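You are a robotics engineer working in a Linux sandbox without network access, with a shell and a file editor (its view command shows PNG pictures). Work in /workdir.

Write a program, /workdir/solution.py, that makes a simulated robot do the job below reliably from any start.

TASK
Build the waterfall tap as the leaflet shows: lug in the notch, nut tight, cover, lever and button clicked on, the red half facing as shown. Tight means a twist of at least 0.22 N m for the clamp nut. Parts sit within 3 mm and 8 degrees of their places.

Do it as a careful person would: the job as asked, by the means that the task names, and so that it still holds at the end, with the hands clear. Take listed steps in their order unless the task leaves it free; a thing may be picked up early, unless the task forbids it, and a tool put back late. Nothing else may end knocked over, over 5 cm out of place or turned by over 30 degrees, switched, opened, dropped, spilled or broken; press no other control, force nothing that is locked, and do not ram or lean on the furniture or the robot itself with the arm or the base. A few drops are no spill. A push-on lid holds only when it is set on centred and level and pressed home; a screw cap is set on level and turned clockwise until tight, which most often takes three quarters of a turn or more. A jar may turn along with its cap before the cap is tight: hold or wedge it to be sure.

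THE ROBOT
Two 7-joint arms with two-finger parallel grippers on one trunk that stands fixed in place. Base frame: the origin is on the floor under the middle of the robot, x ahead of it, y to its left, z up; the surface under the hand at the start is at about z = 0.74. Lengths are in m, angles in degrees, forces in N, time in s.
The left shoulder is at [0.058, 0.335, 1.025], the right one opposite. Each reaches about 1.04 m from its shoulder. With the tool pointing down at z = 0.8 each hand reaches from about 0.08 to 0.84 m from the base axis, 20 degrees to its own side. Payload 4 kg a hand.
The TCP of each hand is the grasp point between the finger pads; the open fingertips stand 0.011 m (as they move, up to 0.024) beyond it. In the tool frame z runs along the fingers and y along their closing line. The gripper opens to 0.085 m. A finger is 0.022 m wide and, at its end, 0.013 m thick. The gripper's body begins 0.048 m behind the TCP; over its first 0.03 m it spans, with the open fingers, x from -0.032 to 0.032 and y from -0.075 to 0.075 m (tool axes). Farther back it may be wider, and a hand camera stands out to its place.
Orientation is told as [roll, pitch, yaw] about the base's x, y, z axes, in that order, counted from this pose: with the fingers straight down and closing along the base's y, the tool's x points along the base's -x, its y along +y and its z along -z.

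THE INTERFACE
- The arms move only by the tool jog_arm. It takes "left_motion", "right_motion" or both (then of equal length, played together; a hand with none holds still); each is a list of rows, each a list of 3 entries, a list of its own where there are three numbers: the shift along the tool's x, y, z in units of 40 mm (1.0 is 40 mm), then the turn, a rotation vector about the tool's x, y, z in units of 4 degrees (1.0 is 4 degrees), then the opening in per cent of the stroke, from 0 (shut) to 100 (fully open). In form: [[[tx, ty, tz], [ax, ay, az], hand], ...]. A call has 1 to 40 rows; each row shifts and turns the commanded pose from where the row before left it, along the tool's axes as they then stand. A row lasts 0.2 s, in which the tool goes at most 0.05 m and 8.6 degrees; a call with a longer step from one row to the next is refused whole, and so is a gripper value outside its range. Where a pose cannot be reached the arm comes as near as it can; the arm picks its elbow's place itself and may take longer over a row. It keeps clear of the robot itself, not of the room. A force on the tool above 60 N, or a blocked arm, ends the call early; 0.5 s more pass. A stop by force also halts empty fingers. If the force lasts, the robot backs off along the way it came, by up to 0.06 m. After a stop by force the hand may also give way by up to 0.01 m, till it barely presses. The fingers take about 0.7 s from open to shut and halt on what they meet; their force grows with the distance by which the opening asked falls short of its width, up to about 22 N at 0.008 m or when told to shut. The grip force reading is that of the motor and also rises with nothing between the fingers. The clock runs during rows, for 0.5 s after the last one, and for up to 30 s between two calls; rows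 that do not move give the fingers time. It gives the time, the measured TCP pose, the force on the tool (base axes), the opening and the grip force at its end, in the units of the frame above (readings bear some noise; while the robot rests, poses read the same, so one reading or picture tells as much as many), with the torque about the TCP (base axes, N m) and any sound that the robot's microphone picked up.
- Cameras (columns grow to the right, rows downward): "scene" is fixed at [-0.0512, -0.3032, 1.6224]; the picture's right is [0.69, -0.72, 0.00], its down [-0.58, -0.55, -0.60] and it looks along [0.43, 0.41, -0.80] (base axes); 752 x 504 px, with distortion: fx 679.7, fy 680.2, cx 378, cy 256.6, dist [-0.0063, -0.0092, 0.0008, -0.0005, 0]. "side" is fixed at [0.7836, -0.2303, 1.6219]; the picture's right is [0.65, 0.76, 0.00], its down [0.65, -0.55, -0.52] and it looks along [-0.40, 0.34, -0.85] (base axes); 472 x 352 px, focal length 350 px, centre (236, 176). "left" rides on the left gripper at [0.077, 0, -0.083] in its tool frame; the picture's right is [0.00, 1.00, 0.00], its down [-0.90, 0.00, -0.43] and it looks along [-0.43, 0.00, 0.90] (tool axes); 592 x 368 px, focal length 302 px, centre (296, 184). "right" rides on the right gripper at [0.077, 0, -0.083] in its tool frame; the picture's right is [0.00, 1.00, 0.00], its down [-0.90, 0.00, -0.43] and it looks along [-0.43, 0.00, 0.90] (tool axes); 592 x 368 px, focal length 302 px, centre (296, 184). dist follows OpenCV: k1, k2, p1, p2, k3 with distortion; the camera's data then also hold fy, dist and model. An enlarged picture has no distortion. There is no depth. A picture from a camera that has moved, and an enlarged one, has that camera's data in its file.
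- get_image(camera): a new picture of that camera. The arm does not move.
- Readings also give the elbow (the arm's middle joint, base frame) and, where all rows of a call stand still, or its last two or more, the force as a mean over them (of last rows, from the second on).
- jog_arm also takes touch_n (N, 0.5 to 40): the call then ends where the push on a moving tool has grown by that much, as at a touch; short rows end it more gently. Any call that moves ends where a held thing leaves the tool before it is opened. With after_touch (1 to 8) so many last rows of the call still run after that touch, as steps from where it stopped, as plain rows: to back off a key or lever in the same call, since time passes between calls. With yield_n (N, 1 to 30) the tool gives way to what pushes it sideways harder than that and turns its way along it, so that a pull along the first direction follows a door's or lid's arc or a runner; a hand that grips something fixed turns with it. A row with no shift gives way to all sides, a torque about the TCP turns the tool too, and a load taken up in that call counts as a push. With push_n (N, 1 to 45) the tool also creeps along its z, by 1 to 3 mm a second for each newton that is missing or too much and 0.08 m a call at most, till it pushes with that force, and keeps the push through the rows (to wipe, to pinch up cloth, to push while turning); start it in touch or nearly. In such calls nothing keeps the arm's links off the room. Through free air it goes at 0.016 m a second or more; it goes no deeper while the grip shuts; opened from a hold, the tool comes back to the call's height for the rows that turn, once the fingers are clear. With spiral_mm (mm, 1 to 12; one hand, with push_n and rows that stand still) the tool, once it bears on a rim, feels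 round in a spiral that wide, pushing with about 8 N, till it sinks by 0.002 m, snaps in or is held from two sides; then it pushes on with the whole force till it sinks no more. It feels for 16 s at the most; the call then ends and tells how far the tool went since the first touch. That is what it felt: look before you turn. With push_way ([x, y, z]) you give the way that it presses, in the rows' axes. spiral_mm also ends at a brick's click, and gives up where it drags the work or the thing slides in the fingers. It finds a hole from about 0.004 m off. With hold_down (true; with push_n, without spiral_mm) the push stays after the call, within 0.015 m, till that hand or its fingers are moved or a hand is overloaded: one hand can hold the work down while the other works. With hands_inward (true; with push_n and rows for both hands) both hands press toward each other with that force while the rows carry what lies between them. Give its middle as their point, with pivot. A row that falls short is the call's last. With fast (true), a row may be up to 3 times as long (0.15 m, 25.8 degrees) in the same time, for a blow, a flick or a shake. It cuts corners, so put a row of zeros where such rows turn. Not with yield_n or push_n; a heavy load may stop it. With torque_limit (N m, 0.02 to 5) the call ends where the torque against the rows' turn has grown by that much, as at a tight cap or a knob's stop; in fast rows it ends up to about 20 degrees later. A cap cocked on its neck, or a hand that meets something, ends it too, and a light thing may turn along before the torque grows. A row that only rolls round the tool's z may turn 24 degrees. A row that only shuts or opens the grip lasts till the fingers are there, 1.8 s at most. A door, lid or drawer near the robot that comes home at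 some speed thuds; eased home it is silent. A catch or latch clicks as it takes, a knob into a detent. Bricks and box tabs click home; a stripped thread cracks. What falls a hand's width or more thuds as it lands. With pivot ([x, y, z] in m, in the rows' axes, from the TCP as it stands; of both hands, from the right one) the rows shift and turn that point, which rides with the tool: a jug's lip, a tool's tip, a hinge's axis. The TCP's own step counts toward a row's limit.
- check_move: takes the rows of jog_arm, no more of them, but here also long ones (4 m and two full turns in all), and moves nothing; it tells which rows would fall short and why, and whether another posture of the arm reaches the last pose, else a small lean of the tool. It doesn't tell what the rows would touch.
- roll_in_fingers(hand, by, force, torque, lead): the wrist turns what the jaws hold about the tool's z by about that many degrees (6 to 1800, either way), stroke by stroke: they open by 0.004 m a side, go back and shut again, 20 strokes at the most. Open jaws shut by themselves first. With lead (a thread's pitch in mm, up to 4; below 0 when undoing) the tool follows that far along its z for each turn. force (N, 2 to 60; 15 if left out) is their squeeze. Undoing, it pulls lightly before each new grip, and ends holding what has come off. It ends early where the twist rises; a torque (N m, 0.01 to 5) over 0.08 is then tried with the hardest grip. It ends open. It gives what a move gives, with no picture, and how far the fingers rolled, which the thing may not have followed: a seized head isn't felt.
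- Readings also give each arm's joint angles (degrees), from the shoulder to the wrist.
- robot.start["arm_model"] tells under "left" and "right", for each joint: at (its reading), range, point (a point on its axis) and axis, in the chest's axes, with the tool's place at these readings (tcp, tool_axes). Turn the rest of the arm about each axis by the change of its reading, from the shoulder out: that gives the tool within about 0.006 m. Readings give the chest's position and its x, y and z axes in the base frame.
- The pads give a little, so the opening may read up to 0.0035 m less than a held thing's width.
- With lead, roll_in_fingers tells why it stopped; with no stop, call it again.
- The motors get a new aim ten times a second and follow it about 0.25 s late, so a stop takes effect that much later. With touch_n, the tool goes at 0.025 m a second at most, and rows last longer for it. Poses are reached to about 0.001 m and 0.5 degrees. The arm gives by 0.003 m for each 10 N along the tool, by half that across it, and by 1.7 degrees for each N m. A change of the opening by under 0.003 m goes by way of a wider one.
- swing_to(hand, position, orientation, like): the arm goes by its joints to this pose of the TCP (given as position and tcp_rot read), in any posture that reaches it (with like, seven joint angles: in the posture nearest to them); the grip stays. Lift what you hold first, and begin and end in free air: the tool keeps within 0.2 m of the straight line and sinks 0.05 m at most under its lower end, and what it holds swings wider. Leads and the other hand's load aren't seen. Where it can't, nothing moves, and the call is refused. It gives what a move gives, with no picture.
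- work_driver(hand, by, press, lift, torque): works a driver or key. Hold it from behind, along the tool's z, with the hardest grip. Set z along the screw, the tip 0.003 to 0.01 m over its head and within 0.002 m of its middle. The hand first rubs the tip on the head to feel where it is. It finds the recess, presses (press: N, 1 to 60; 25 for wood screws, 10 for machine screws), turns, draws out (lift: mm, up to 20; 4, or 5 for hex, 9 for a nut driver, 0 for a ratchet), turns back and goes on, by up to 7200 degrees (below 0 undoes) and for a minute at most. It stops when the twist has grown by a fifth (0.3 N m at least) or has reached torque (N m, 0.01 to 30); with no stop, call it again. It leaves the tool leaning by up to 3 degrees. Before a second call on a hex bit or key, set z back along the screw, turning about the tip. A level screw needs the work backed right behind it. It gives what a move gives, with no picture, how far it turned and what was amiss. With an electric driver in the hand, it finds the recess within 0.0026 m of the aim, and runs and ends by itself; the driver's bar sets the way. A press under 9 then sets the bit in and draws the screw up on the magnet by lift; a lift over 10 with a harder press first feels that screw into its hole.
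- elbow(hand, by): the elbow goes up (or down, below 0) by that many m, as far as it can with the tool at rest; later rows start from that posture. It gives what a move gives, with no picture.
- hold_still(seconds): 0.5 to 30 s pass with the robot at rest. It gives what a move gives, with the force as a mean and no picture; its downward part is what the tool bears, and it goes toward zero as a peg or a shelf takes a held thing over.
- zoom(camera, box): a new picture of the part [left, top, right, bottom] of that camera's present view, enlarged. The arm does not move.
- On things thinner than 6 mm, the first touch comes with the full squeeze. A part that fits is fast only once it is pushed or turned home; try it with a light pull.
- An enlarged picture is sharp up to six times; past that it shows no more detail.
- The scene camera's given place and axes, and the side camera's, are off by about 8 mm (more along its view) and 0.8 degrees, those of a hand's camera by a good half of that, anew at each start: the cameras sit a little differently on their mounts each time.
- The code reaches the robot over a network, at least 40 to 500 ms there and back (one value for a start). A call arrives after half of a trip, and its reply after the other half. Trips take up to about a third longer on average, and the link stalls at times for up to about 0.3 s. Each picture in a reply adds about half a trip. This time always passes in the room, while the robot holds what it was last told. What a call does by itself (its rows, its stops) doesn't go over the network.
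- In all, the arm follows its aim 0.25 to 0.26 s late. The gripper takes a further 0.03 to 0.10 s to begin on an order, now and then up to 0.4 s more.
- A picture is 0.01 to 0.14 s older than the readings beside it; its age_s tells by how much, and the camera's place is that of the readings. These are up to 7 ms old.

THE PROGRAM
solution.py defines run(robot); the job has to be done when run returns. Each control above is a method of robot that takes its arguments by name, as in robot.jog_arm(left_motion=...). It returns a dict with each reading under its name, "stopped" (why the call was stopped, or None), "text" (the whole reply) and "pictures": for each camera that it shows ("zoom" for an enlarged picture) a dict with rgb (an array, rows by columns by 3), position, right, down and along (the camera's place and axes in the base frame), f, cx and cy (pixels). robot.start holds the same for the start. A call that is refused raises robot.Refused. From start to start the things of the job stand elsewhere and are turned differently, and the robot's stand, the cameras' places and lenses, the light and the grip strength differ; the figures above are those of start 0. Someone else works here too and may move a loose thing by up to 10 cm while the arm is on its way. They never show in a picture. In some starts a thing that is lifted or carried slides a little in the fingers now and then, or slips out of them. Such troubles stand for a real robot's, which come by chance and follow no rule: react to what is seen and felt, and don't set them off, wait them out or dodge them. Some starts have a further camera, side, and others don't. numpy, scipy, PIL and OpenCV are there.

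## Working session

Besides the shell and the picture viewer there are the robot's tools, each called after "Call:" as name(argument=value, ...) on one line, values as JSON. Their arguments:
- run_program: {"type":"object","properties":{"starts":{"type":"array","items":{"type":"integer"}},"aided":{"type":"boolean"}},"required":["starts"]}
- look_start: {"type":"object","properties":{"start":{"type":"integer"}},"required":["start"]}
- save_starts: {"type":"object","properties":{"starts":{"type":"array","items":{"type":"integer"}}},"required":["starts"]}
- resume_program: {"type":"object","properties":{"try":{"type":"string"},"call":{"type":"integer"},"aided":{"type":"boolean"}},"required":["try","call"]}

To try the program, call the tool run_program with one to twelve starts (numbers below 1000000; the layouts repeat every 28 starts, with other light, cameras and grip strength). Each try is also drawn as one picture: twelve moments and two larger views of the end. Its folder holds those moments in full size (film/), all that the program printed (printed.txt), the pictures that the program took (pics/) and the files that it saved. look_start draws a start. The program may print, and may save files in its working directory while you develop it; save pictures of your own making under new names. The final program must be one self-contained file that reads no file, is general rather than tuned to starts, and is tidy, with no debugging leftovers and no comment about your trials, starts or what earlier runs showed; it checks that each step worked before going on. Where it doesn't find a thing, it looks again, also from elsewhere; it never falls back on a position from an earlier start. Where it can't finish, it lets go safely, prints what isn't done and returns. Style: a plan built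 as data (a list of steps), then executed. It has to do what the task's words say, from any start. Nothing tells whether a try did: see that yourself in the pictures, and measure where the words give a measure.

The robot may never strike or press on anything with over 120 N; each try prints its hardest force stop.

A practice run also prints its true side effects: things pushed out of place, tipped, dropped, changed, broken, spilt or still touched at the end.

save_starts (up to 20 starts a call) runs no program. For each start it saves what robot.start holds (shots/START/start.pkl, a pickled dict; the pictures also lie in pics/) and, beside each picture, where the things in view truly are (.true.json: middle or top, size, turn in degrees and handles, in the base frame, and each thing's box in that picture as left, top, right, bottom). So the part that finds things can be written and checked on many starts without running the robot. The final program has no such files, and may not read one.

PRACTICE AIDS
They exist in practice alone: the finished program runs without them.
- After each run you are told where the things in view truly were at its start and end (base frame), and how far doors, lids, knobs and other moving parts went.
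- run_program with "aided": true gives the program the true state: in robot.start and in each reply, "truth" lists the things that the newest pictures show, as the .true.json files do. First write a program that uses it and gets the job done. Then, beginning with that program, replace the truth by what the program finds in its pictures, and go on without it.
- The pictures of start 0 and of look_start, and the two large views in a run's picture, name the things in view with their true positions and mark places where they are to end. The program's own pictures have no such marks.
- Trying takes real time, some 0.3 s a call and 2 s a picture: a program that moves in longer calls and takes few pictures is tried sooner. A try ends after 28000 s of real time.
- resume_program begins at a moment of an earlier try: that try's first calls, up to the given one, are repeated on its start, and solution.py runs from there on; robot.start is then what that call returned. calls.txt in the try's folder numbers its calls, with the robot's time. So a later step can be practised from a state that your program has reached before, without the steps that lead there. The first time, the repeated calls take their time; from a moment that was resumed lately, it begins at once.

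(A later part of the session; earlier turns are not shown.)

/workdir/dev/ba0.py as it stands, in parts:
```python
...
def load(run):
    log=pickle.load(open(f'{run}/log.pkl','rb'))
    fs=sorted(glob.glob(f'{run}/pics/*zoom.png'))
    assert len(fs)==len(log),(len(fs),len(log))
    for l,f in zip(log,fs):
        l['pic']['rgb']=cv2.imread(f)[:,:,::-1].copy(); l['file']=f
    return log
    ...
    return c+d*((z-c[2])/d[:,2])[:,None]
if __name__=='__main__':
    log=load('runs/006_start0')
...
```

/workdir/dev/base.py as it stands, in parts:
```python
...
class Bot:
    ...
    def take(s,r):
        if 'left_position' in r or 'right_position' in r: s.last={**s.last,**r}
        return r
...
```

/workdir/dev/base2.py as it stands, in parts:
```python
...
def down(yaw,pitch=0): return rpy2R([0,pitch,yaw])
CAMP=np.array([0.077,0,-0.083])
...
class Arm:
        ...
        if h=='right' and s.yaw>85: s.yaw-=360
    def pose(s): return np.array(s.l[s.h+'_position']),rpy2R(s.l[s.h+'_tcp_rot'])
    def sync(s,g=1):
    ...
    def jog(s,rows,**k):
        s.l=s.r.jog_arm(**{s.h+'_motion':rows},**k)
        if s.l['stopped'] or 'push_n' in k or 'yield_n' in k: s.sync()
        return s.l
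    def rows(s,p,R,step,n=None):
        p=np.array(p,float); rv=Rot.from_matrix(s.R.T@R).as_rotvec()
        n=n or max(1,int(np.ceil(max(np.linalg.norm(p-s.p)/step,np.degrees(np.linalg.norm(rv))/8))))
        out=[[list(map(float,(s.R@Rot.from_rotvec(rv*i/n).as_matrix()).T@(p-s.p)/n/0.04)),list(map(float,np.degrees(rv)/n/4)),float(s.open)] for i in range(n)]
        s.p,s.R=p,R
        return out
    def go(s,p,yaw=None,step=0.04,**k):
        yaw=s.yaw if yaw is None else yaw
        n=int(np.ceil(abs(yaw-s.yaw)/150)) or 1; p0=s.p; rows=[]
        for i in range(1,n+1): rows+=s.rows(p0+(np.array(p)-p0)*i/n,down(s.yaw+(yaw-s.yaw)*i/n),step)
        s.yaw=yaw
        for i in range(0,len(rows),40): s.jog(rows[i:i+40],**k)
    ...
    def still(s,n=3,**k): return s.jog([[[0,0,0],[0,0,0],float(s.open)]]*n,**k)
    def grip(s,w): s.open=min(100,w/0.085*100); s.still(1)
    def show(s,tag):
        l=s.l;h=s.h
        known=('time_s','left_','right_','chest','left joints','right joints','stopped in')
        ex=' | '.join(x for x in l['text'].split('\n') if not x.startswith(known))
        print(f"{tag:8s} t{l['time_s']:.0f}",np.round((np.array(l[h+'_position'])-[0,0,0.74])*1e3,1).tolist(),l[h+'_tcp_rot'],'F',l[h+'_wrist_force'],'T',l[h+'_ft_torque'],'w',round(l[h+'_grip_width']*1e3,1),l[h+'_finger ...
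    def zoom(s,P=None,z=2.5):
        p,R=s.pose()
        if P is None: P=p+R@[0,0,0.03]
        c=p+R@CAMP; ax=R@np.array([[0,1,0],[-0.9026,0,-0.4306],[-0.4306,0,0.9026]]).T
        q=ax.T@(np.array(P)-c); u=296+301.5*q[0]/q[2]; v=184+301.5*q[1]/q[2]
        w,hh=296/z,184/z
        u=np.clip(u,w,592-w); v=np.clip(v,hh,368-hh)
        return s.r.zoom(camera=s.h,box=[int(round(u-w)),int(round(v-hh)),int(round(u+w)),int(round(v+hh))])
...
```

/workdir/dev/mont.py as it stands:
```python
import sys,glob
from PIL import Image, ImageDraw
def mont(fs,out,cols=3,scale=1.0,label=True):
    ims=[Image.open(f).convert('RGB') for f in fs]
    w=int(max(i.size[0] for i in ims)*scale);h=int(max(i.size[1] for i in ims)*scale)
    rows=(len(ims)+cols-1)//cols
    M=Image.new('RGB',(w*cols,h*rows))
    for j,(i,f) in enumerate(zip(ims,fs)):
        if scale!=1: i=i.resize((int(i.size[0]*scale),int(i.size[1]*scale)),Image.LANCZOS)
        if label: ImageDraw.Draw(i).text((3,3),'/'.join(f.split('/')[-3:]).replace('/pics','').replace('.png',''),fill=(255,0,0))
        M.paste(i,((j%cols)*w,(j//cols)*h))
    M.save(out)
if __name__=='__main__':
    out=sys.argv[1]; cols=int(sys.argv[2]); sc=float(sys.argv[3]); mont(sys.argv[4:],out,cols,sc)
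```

View /workdir/v/a.png

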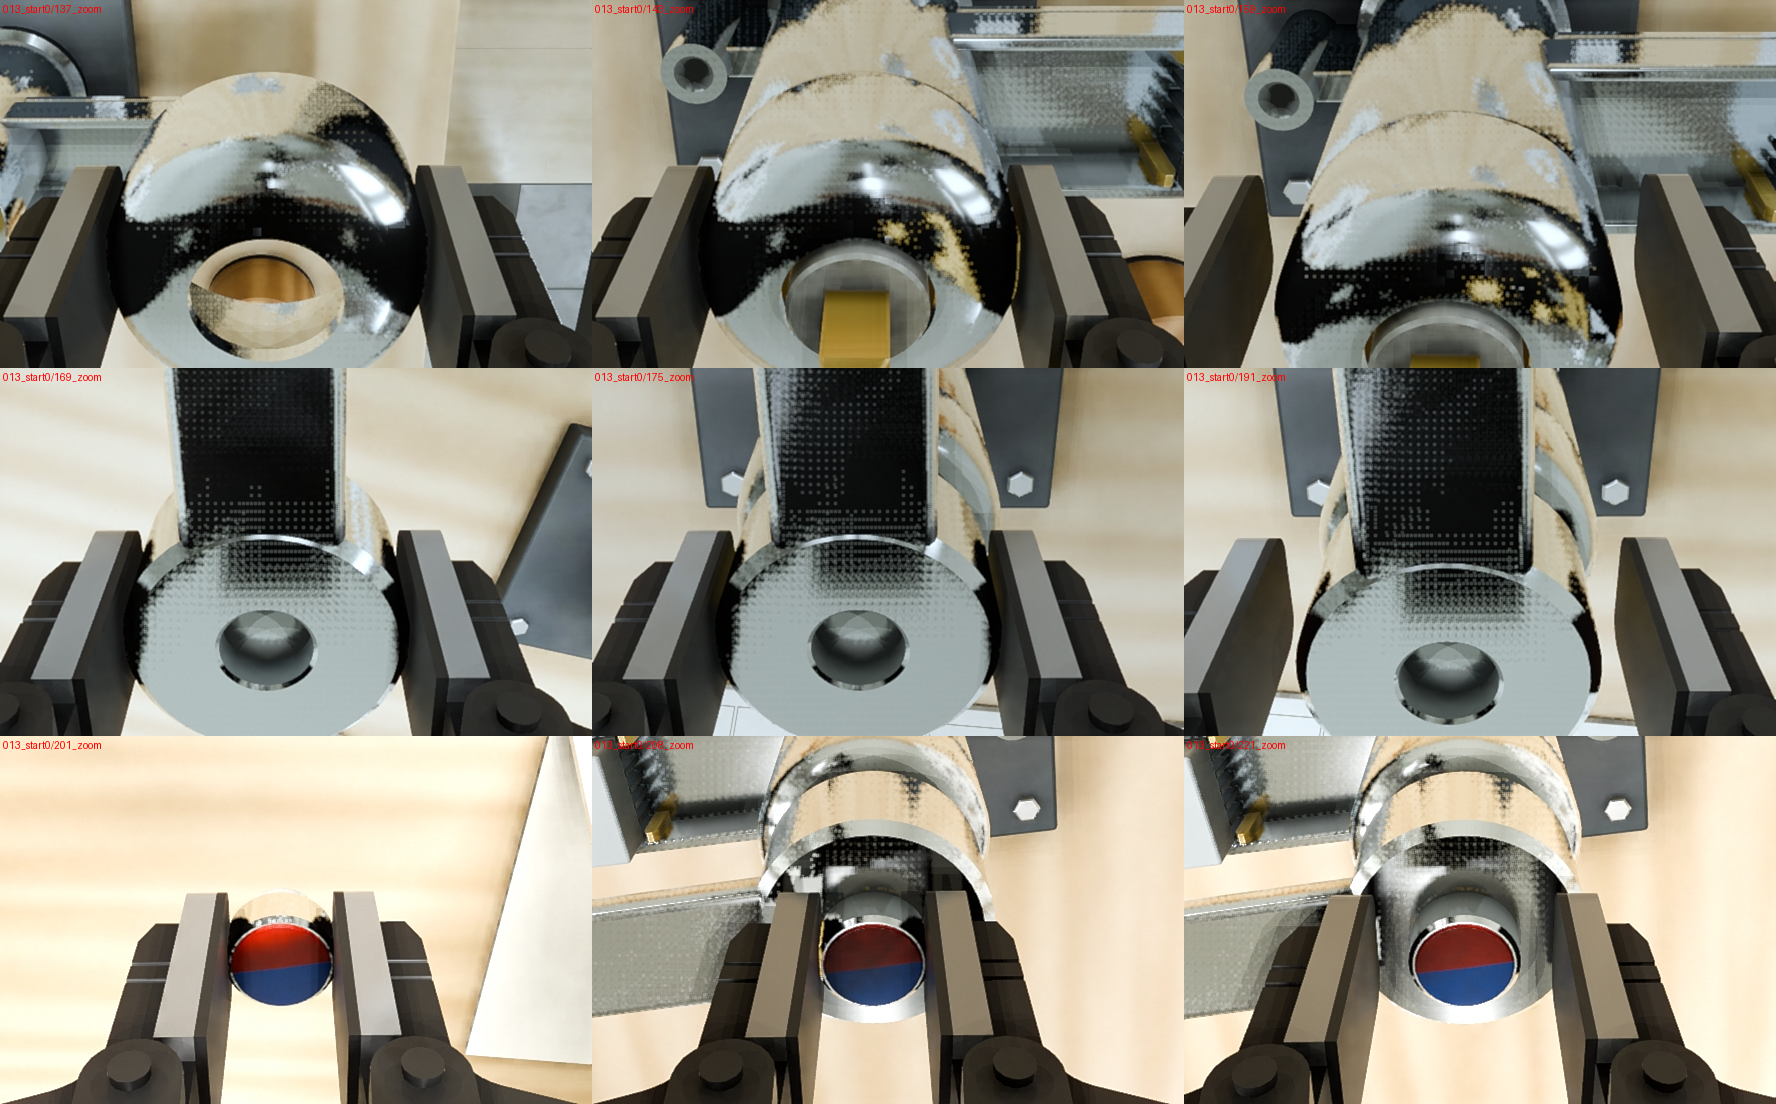

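```bash
cd /workdir; d=$(ls -d runs/* | tail -1); sed -n 20,34p $d/printed.txt; cat dev/base2.py > solution.py; cat >> solution.py <<'E'
def run(robot):
    robot.start={**robot.start,**robot.hold_still(seconds=0.5)}
    a=Arm(robot,'left'); r=Arm(robot,'right')
    # look at the hand from the other hand, for its shape
    a.grip(0.03); a.go([0.40,0.16,0.95],90)
    def look(P,c,z):
        ax=np.array(P)-c; ax/=np.linalg.norm(ax)
        yaw=np.degrees(np.arctan2(ax[1],ax[0])); tilt=np.degrees(np.arccos(-ax[2])); R=down(yaw,-(tilt-25.5))
        r.jog(r.rows(np.array(c)-R@CAMP,R,0.04)); r.still(); r.show('look'); r.zoom(P,z)
    look([0.40,0.16,1.03],np.array([0.25,-0.22,1.1]),2)
    for yaw in (68,158,248):
        for w in (0.014,0.064):
            a.go([0.40,0.16,0.95],yaw); a.grip(w); a.show('hand'); r.zoom([0.40,0.16,1.0],2.2)
    r.zoom([0.40,0.16,1.1],1.2)
E
```

```text
over     t379 [454.7, 18.6, 177.4] [0.0, 0.1, 0.0] F [0.5, 1.0, -1.2] T [0.03, -0.03, 0.02] w 44.0 21.5 |  | 
touch    t383 [455.2, 19.2, 160.8] [-0.3, -0.1, 0.0] F [1.0, 1.2, -0.1] T [0.03, 0.0, 0.02] w 44.0 21.3 | stopped in row 15 (left hand): the force on the tool changed by as much as was asked | 
   TRUE mixer lever [0.433, 0.019, 0.886] -89.0 0 [0.874, 0.898]
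c159.3   t385 [455.0, 19.2, 160.6] [-0.2, -0.2, 0.0] F [1.9, 1.3, 2.7] T [0.08, -0.05, -0.02] w 44.0 21.9 |  | 
c157.8   t387 [454.8, 19.2, 160.5] [-0.3, -0.2, 0.0] F [0.1, 1.5, 4.4] T [0.0, -0.06, -0.01] w 44.0 21.5 |  | 
c156.3   t389 [454.7, 19.2, 159.4] [-0.2, -0.1, 0.0] F [0.1, 0.9, 4.2] T [0.12, 0.03, -0.01] w 44.0 22.1 |  | heard: snap
c154.8   t391 [454.7, 19.2, 159.4] [-0.2, -0.1, 0.0] F [-0.3, 2.7, 8.4] T [0.12, 0.05, -0.02] w 44.0 21.5 |  | 
c153.3   t393 [454.7, 19.2, 159.4] [-0.2, -0.2, 0.0] F [-0.5, 1.5, 10.1] T [0.08, 0.03, 0.03] w 44.0 21.6 |  | 
c151.8   t395 [454.7, 19.2, 159.4] [-0.2, -0.3, 0.0] F [-0.3, 3.9, 12.9] T [0.1, 0.1, 0.01] w 44.0 21.3 |  | 
c150.3   t397 [455.2, 19.3, 157.9] [-0.1, -0.3, -0.1] F [-2.1, 4.9, 13.0] T [0.09, 0.03, -0.03] w 44.0 21.8 |  | 
c148.8   t398 [455.2, 19.3, 157.8] [-0.1, -0.3, 0.0] F [-2.2, 6.2, 15.5] T [0.12, 0.06, 0.02] w 44.0 22.2 |  | 
c147.3   t400 [455.2, 19.3, 157.8] [-0.1, -0.3, 0.0] F [-2.5, 6.7, 14.8] T [0.15, 0.06, -0.04] w 44.0 21.5 |  | 
c145.8   t402 [455.4, 19.1, 155.3] [-0.1, -0.4, -0.1] F [-2.2, 5.7, 15.8] T [0.16, 0.05, 0.04] w 44.0 21.5 |  | 
c144.3   t404 [455.4, 19.3, 154.7] [-0.2, -0.5, -0.1] F [-0.4, 5.3, 15.3] T [0.14, 0.02, 0.0] w 44.0 21.9 |  | 
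c142.8   t406 [455.3, 19.2, 152.0] [-0.2, -0.5, -0.1] F [-0.5, 5.3, 13.8] T [0.12, 0.04, -0.02] w 44.0 21.4 |  | 
```

Call:
resume_program(try="013_start0", call=184, aided=true)

```text
start 0: the program ran to its end; ended at 500 s after 25 calls; force stops 0; side effects: none; picture: runs/014_start0/film.png
truly, at the start (base frame, m): flow comb middle [0.295, 0.2, 0.753], turned 92.0 degrees; tap cartridge middle [0.467, 0.247, 0.775], turned -143.0 degrees; pop-up rod middle [0.356, 0.142, 0.79], turned -96.0 degrees; clamp nut middle [0.461, 0.133, 0.748], turned 142.0 degrees; dome cover middle [0.345, -0.045, 0.753], turned -2.0 degrees; mixer lever middle [0.366, -0.18, 0.752], turned -74.0 degrees; red and blue index button middle [0.589, -0.237, 0.747], turned 7.0 degrees; rod stand middle [0.356, 0.143, 0.756], turned -96.0 degrees; leaflet middle [0.719, 0.07, 0.873], turned -96.0 degrees
truly, at the end (base frame, m): flow comb middle [0.38, 0.02, 0.815], turned 90.0 degrees; tap cartridge middle [0.453, 0.019, 0.851], turned -91.0 degrees; pop-up rod middle [0.356, 0.142, 0.79], turned -96.0 degrees; clamp nut middle [0.455, 0.02, 0.853], turned -44.0 degrees; dome cover middle [0.455, 0.02, 0.857], turned -1.0 degrees; mixer lever middle [0.433, 0.018, 0.885], turned -87.0 degrees; red and blue index button middle [0.564, -0.205, 0.75], turned 76.0 degrees; rod stand middle [0.356, 0.143, 0.756], turned -96.0 degrees; leaflet middle [0.719, 0.07, 0.873], turned -96.0 degrees
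look     t475 [290.4, -118.3, 381.4] [0.5, -54.8, 68.3] F [-0.6, -0.4, 0.2] T [0.0, 0.01, 0.0] w 30.7 0.1 |  | 
hand     t479 [400.7, 161.2, 210.1] [-0.2, 0.1, 68.2] F [-0.2, 0.4, -0.6] T [0.01, 0.0, -0.01] w 14.3 0.0 |  | 
hand     t482 [400.8, 161.2, 210.1] [-0.2, 0.1, 68.2] F [0.1, 0.7, 0.1] T [0.02, 0.02, 0.0] w 64.5 0.0 |  | 
hand     t487 [401.2, 159.8, 210.6] [-0.1, 0.2, 157.9] F [0.0, 0.5, 1.0] T [0.01, 0.0, -0.02] w 13.7 0.1 |  | 
hand     t491 [401.2, 159.8, 210.6] [-0.1, 0.2, 157.9] F [0.5, 0.6, 0.4] T [0.01, 0.02, 0.01] w 64.3 0.0 |  | 
hand     t496 [400.3, 160.0, 209.7] [0.2, 0.0, -111.7] F [-0.2, 1.1, -0.4] T [-0.03, -0.02, -0.03] w 14.1 0.2 |  | 
hand     t499 [400.3, 160.0, 209.7] [0.2, 0.0, -111.7] F [0.2, -0.8, 0.3] T [0.02, -0.02, -0.02] w 64.8 0.1 |  |
```

```bash
cd /workdir; d=$(ls -d runs/* | tail -1); python3 dev/mont.py v/a.png 3 1 $(ls $d/pics/*.png | grep -v /000_ | tail -8)
```

```text
(no output)
```

View /workdir/v/a.png

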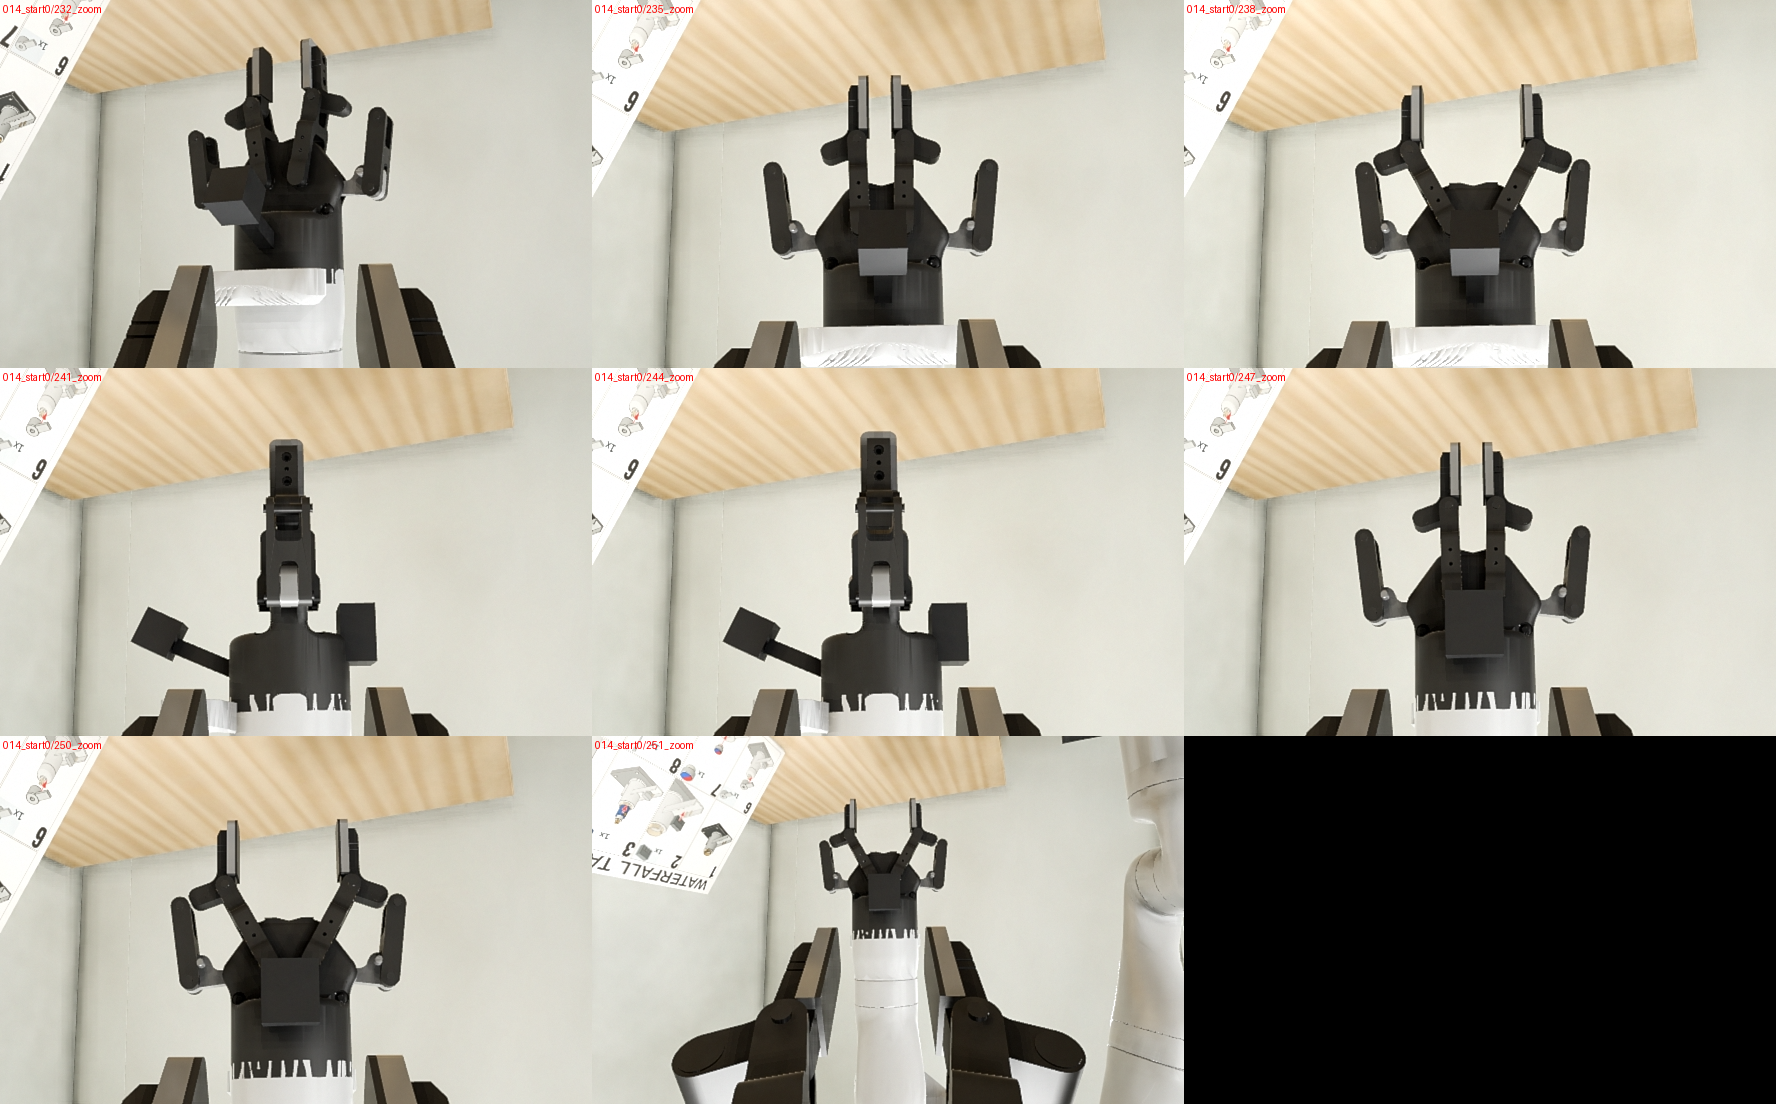

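```bash
cd /workdir; d=runs/014_start0; ls $d/pics | tail -40 | grep png | tr '\n' ' '; sed -n '150,186p' $d/calls.txt | tr '\n' ';';  python3 dev/mont.py v/a.png 3 1 $(ls $d/pics/*.png | grep -v /000_ | tail -14 | head -6)
```

```text
232_zoom.png 235_zoom.png 238_zoom.png 241_zoom.png 244_zoom.png 247_zoom.png 250_zoom.png 251_zoom.png 150 397.8 s jog_arm;151 399.7 s jog_arm;152 401.6 s jog_arm;153 403.2 s jog_arm;154 403.5 s zoom;155 405.2 s jog_arm;156 407.8 s jog_arm;157 409.5 s jog_arm;158 412.2 s jog_arm;159 414.1 s jog_arm;160 416.7 s jog_arm;161 418.5 s jog_arm;162 420.0 s jog_arm;163 422.1 s jog_arm;164 422.5 s zoom;165 424.9 s jog_arm;166 425.8 s jog_arm;167 428.3 s jog_arm;168 430.2 s jog_arm;169 437.1 s jog_arm;170 437.5 s zoom;171 439.5 s jog_arm;172 441.5 s jog_arm;173 443.3 s jog_arm;174 445.3 s jog_arm;175 447.2 s jog_arm;176 449.0 s jog_arm;177 450.9 s jog_arm;178 452.6 s jog_arm;179 454.5 s jog_arm;180 456.4 s jog_arm;181 458.0 s jog_arm;182 458.4 s zoom;183 460.0 s jog_arm;184 463.1 s jog_arm;185 464.5 s hold_still;186 465.8 s jog_arm;
```

View /workdir/v/a.png

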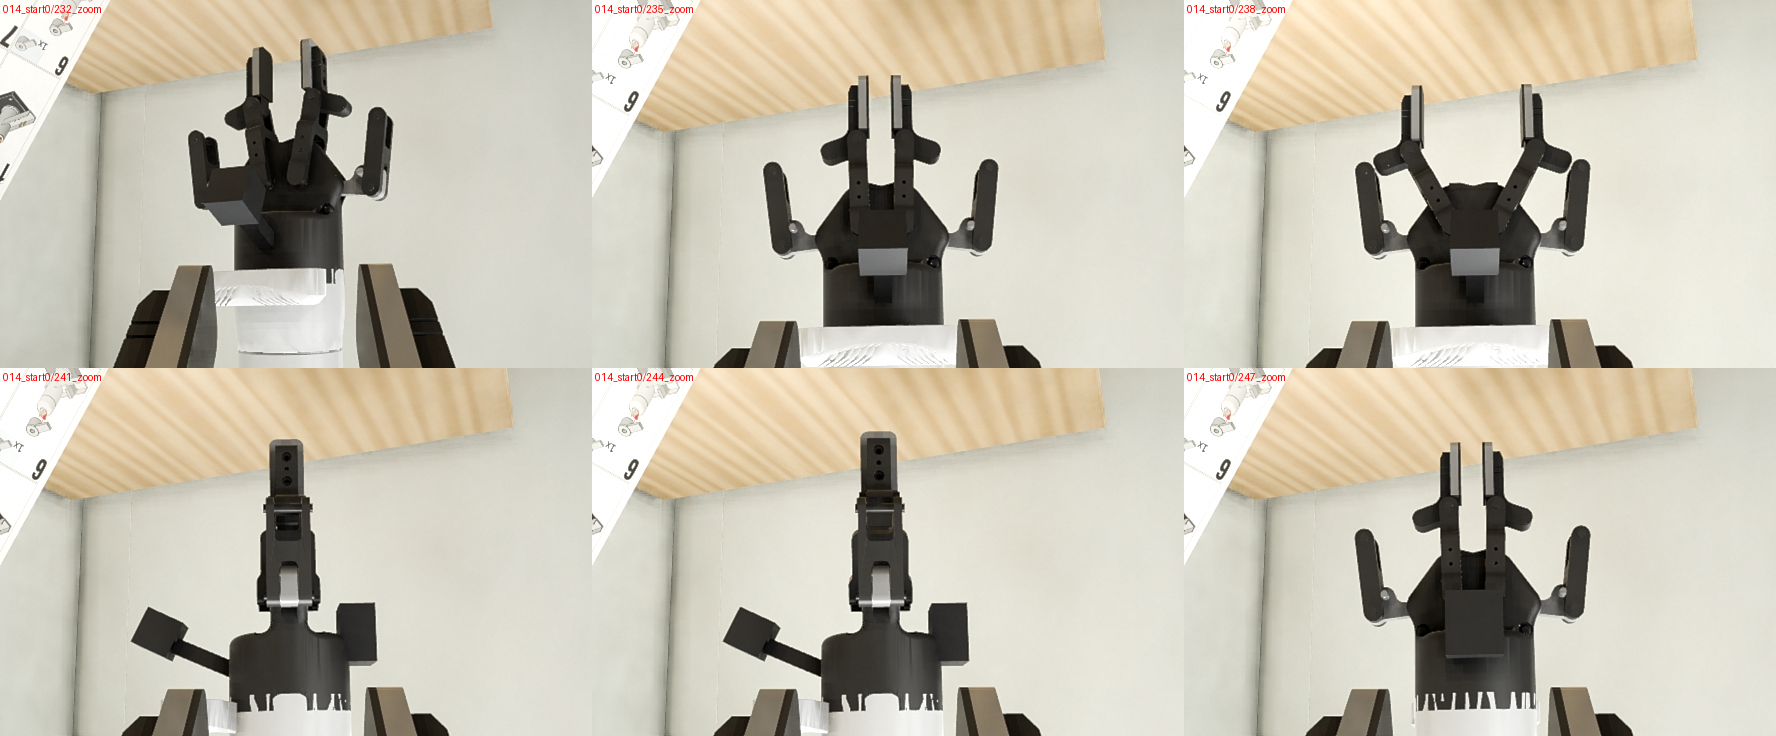

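```bash
cd /workdir; python3 dev/mont.py v/a.png 4 0.75 $(for s in $(seq 1 27); do if [ $((s%2)) = 0 ]; then echo shots/$s/pics/000_left.png; else echo shots/$s/pics/000_right.png; fi; done)
```

```text
(no output)
```

View /workdir/v/a.png

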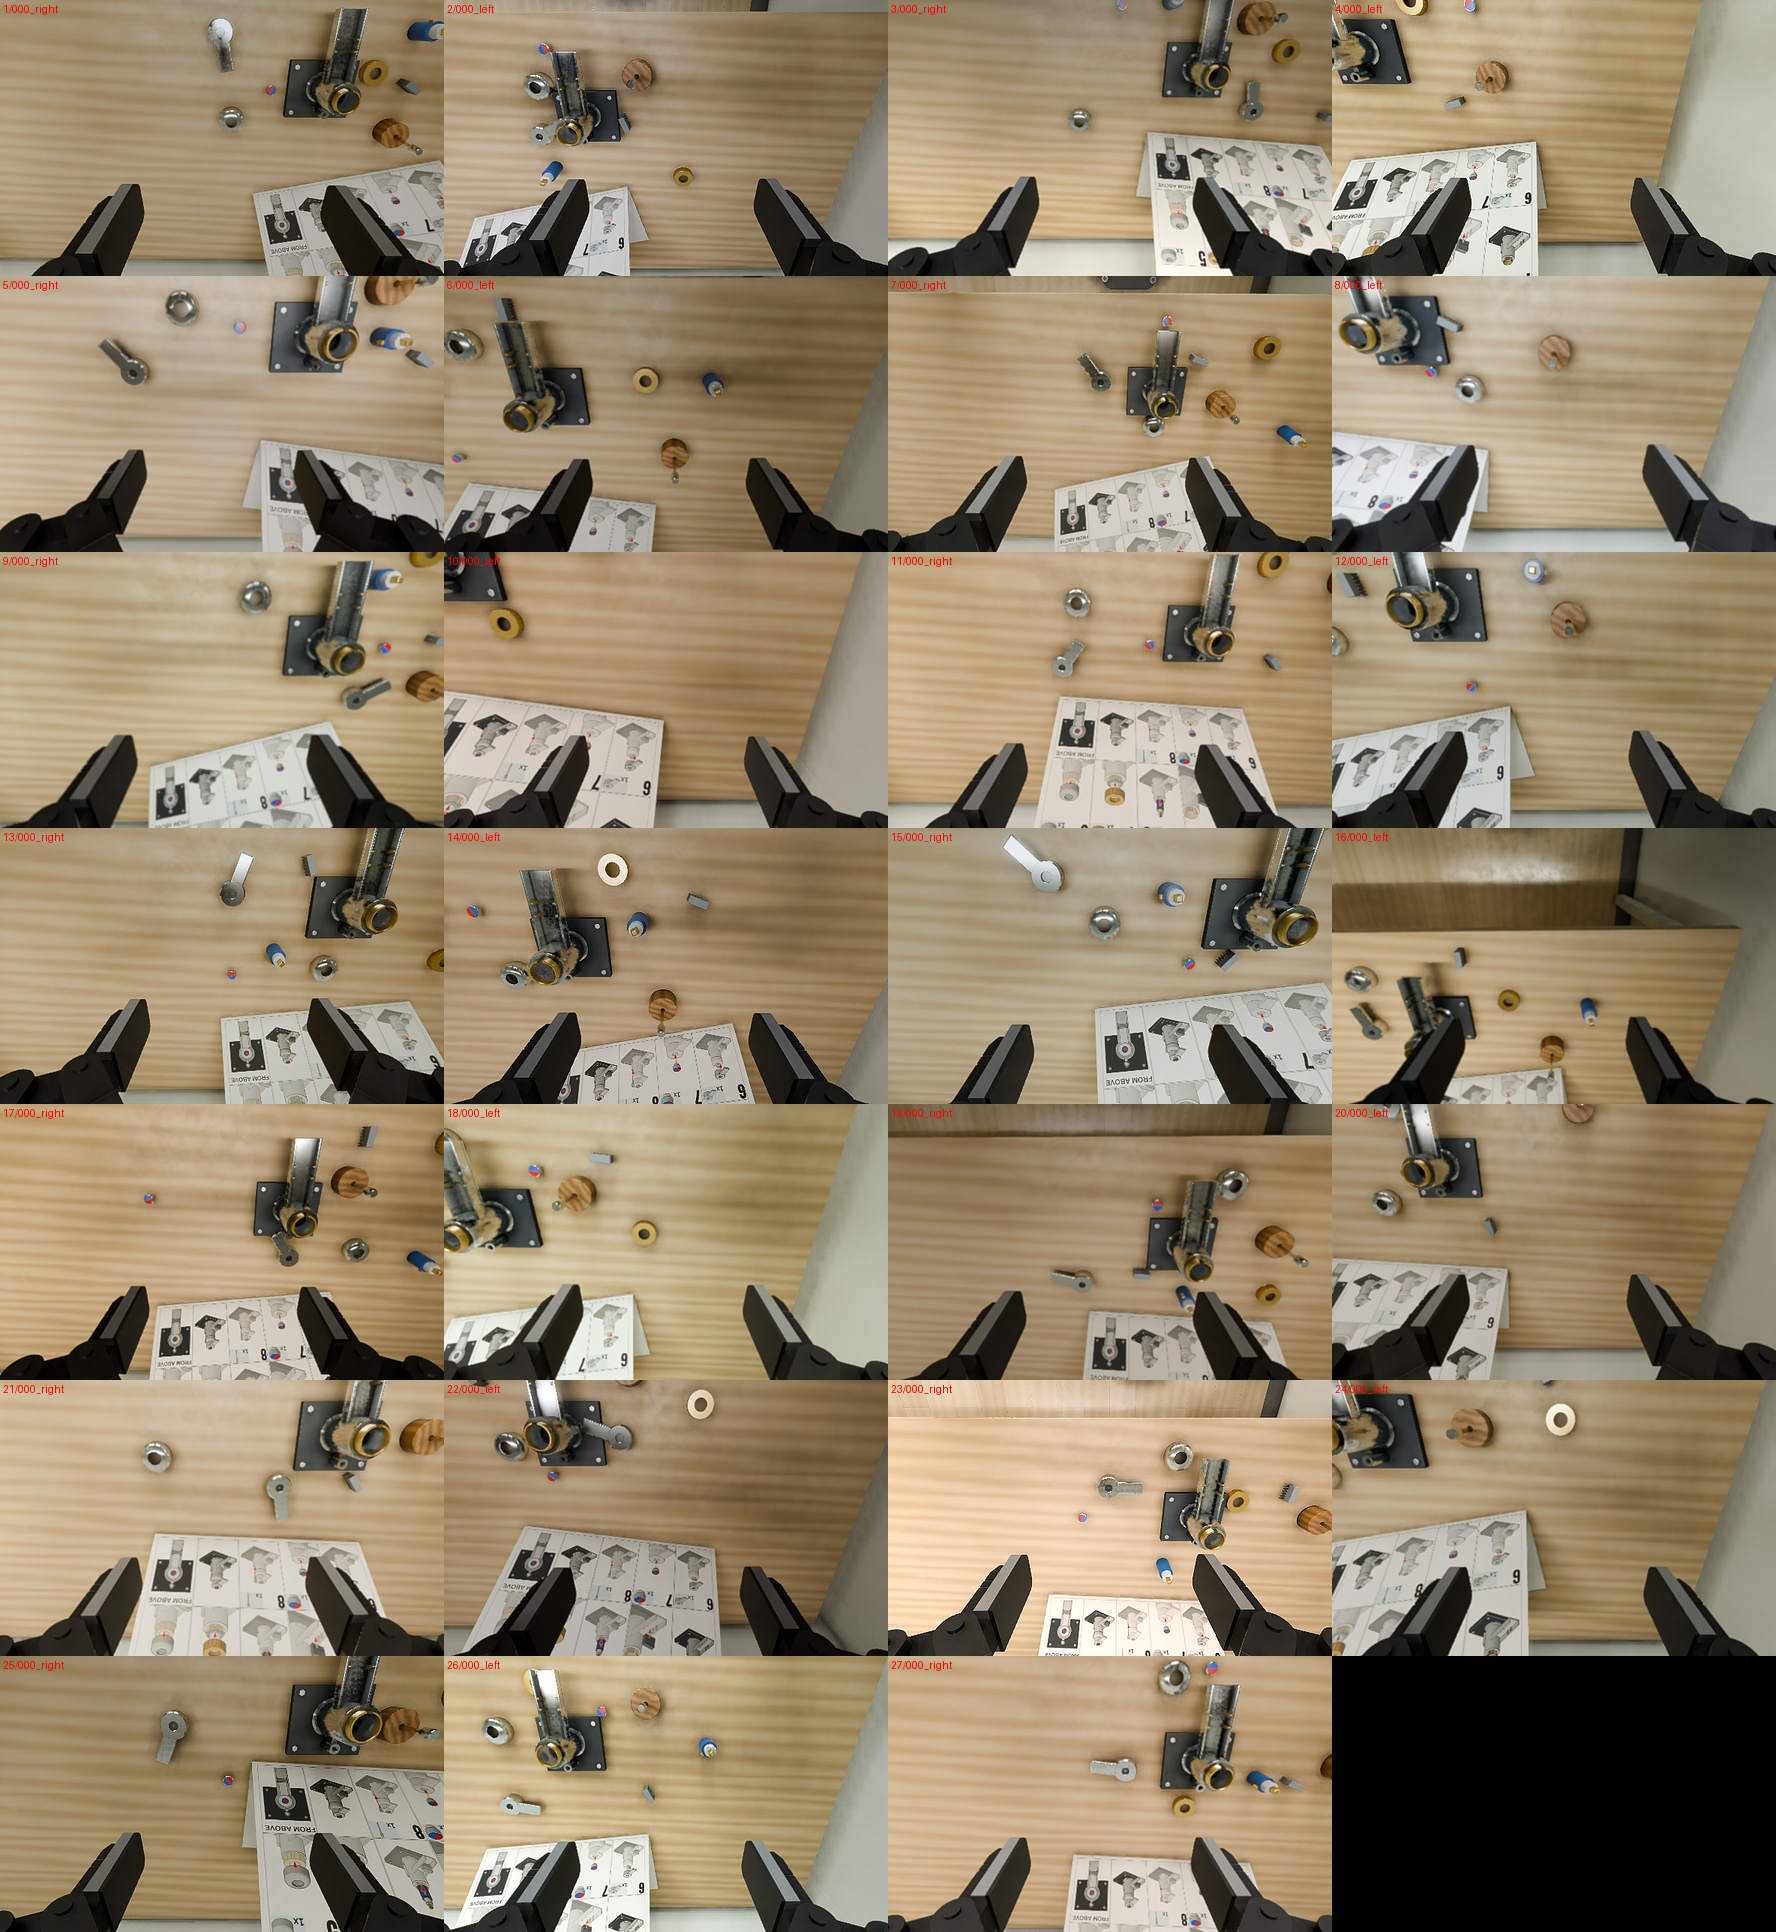

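```bash
cd /workdir; cat > dev/rect.py <<'E'
import pickle,numpy as np,cv2,json
def rect(pic,x0,x1,y0,y1,res,z=0.74):
    xs=np.arange(x1,x0,-res); ys=np.arange(y1,y0,-res); X,Y=np.meshgrid(xs,ys,indexing='ij')
    q=(np.stack([X,Y,0*X+z],-1)-pic['position'])@np.array([pic['right'],pic['down'],pic['along']]).T
    u=pic['cx']+pic['f']*q[...,0]/q[...,2]; v=pic['cy']+pic['f']*q[...,1]/q[...,2]; u[q[...,2]<0]=-5
    return cv2.remap(pic['rgb'],u.astype(np.float32),v.astype(np.float32),1)
if __name__=='__main__':
    tiles=[]
    for s in range(28):
        d=pickle.load(open(f'shots/{s}/start.pkl','rb'))
        k=(0.1,1.1,-0.5,0.8,0.003)
        im=rect(d['scene'],*k); L=rect(d['left'],*k); Rr=rect(d['right'],*k)
        W=im.shape[1]; m=(L.max(2)>0)&(np.arange(W)<0.8/0.003)[None]; im[m]=L[m]; m=(Rr.max(2)>0)&(np.arange(W)>=0.8/0.003)[None]; im[m]=Rr[m]
        for y in (0.6,0.4,0,-0.4): cv2.line(im,(int((0.8-y)/0.003),0),(int((0.8-y)/0.003),12),(255,0,0),1)
        for x in (0.2,0.4,0.6,0.8,1.0): cv2.line(im,(0,int((1.1-x)/0.003)),(12,int((1.1-x)/0.003)),(255,0,0),1)
        for sy in (0.335,-0.335): cv2.circle(im,(int((0.8-sy)/0.003),int((1.1-0.058)/0.003)),int(0.72/0.003),(0,255,0),1)
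        cv2.putText(im,str(s),(20,30),0,0.8,(255,0,255),2); tiles.append(im)
        print(s,d['left_position'],d['left_tcp_rot'],d['right_position'],d['right_tcp_rot'],d['left_elbow'],d['chest position'],'side' in d)
    M=np.vstack([np.hstack(tiles[i:i+4]) for i in range(0,28,4)]); cv2.imwrite('v/a.png',M[:,:,::-1])
E
python3 dev/rect.py
```

```text
Traceback (most recent call last):
  File "/workdir/dev/rect.py", line 12, in <module>
    im=rect(d['scene'],*k); L=rect(d['left'],*k); Rr=rect(d['right'],*k)
            ~^^^^^^^^^
KeyError: 'scene'
```

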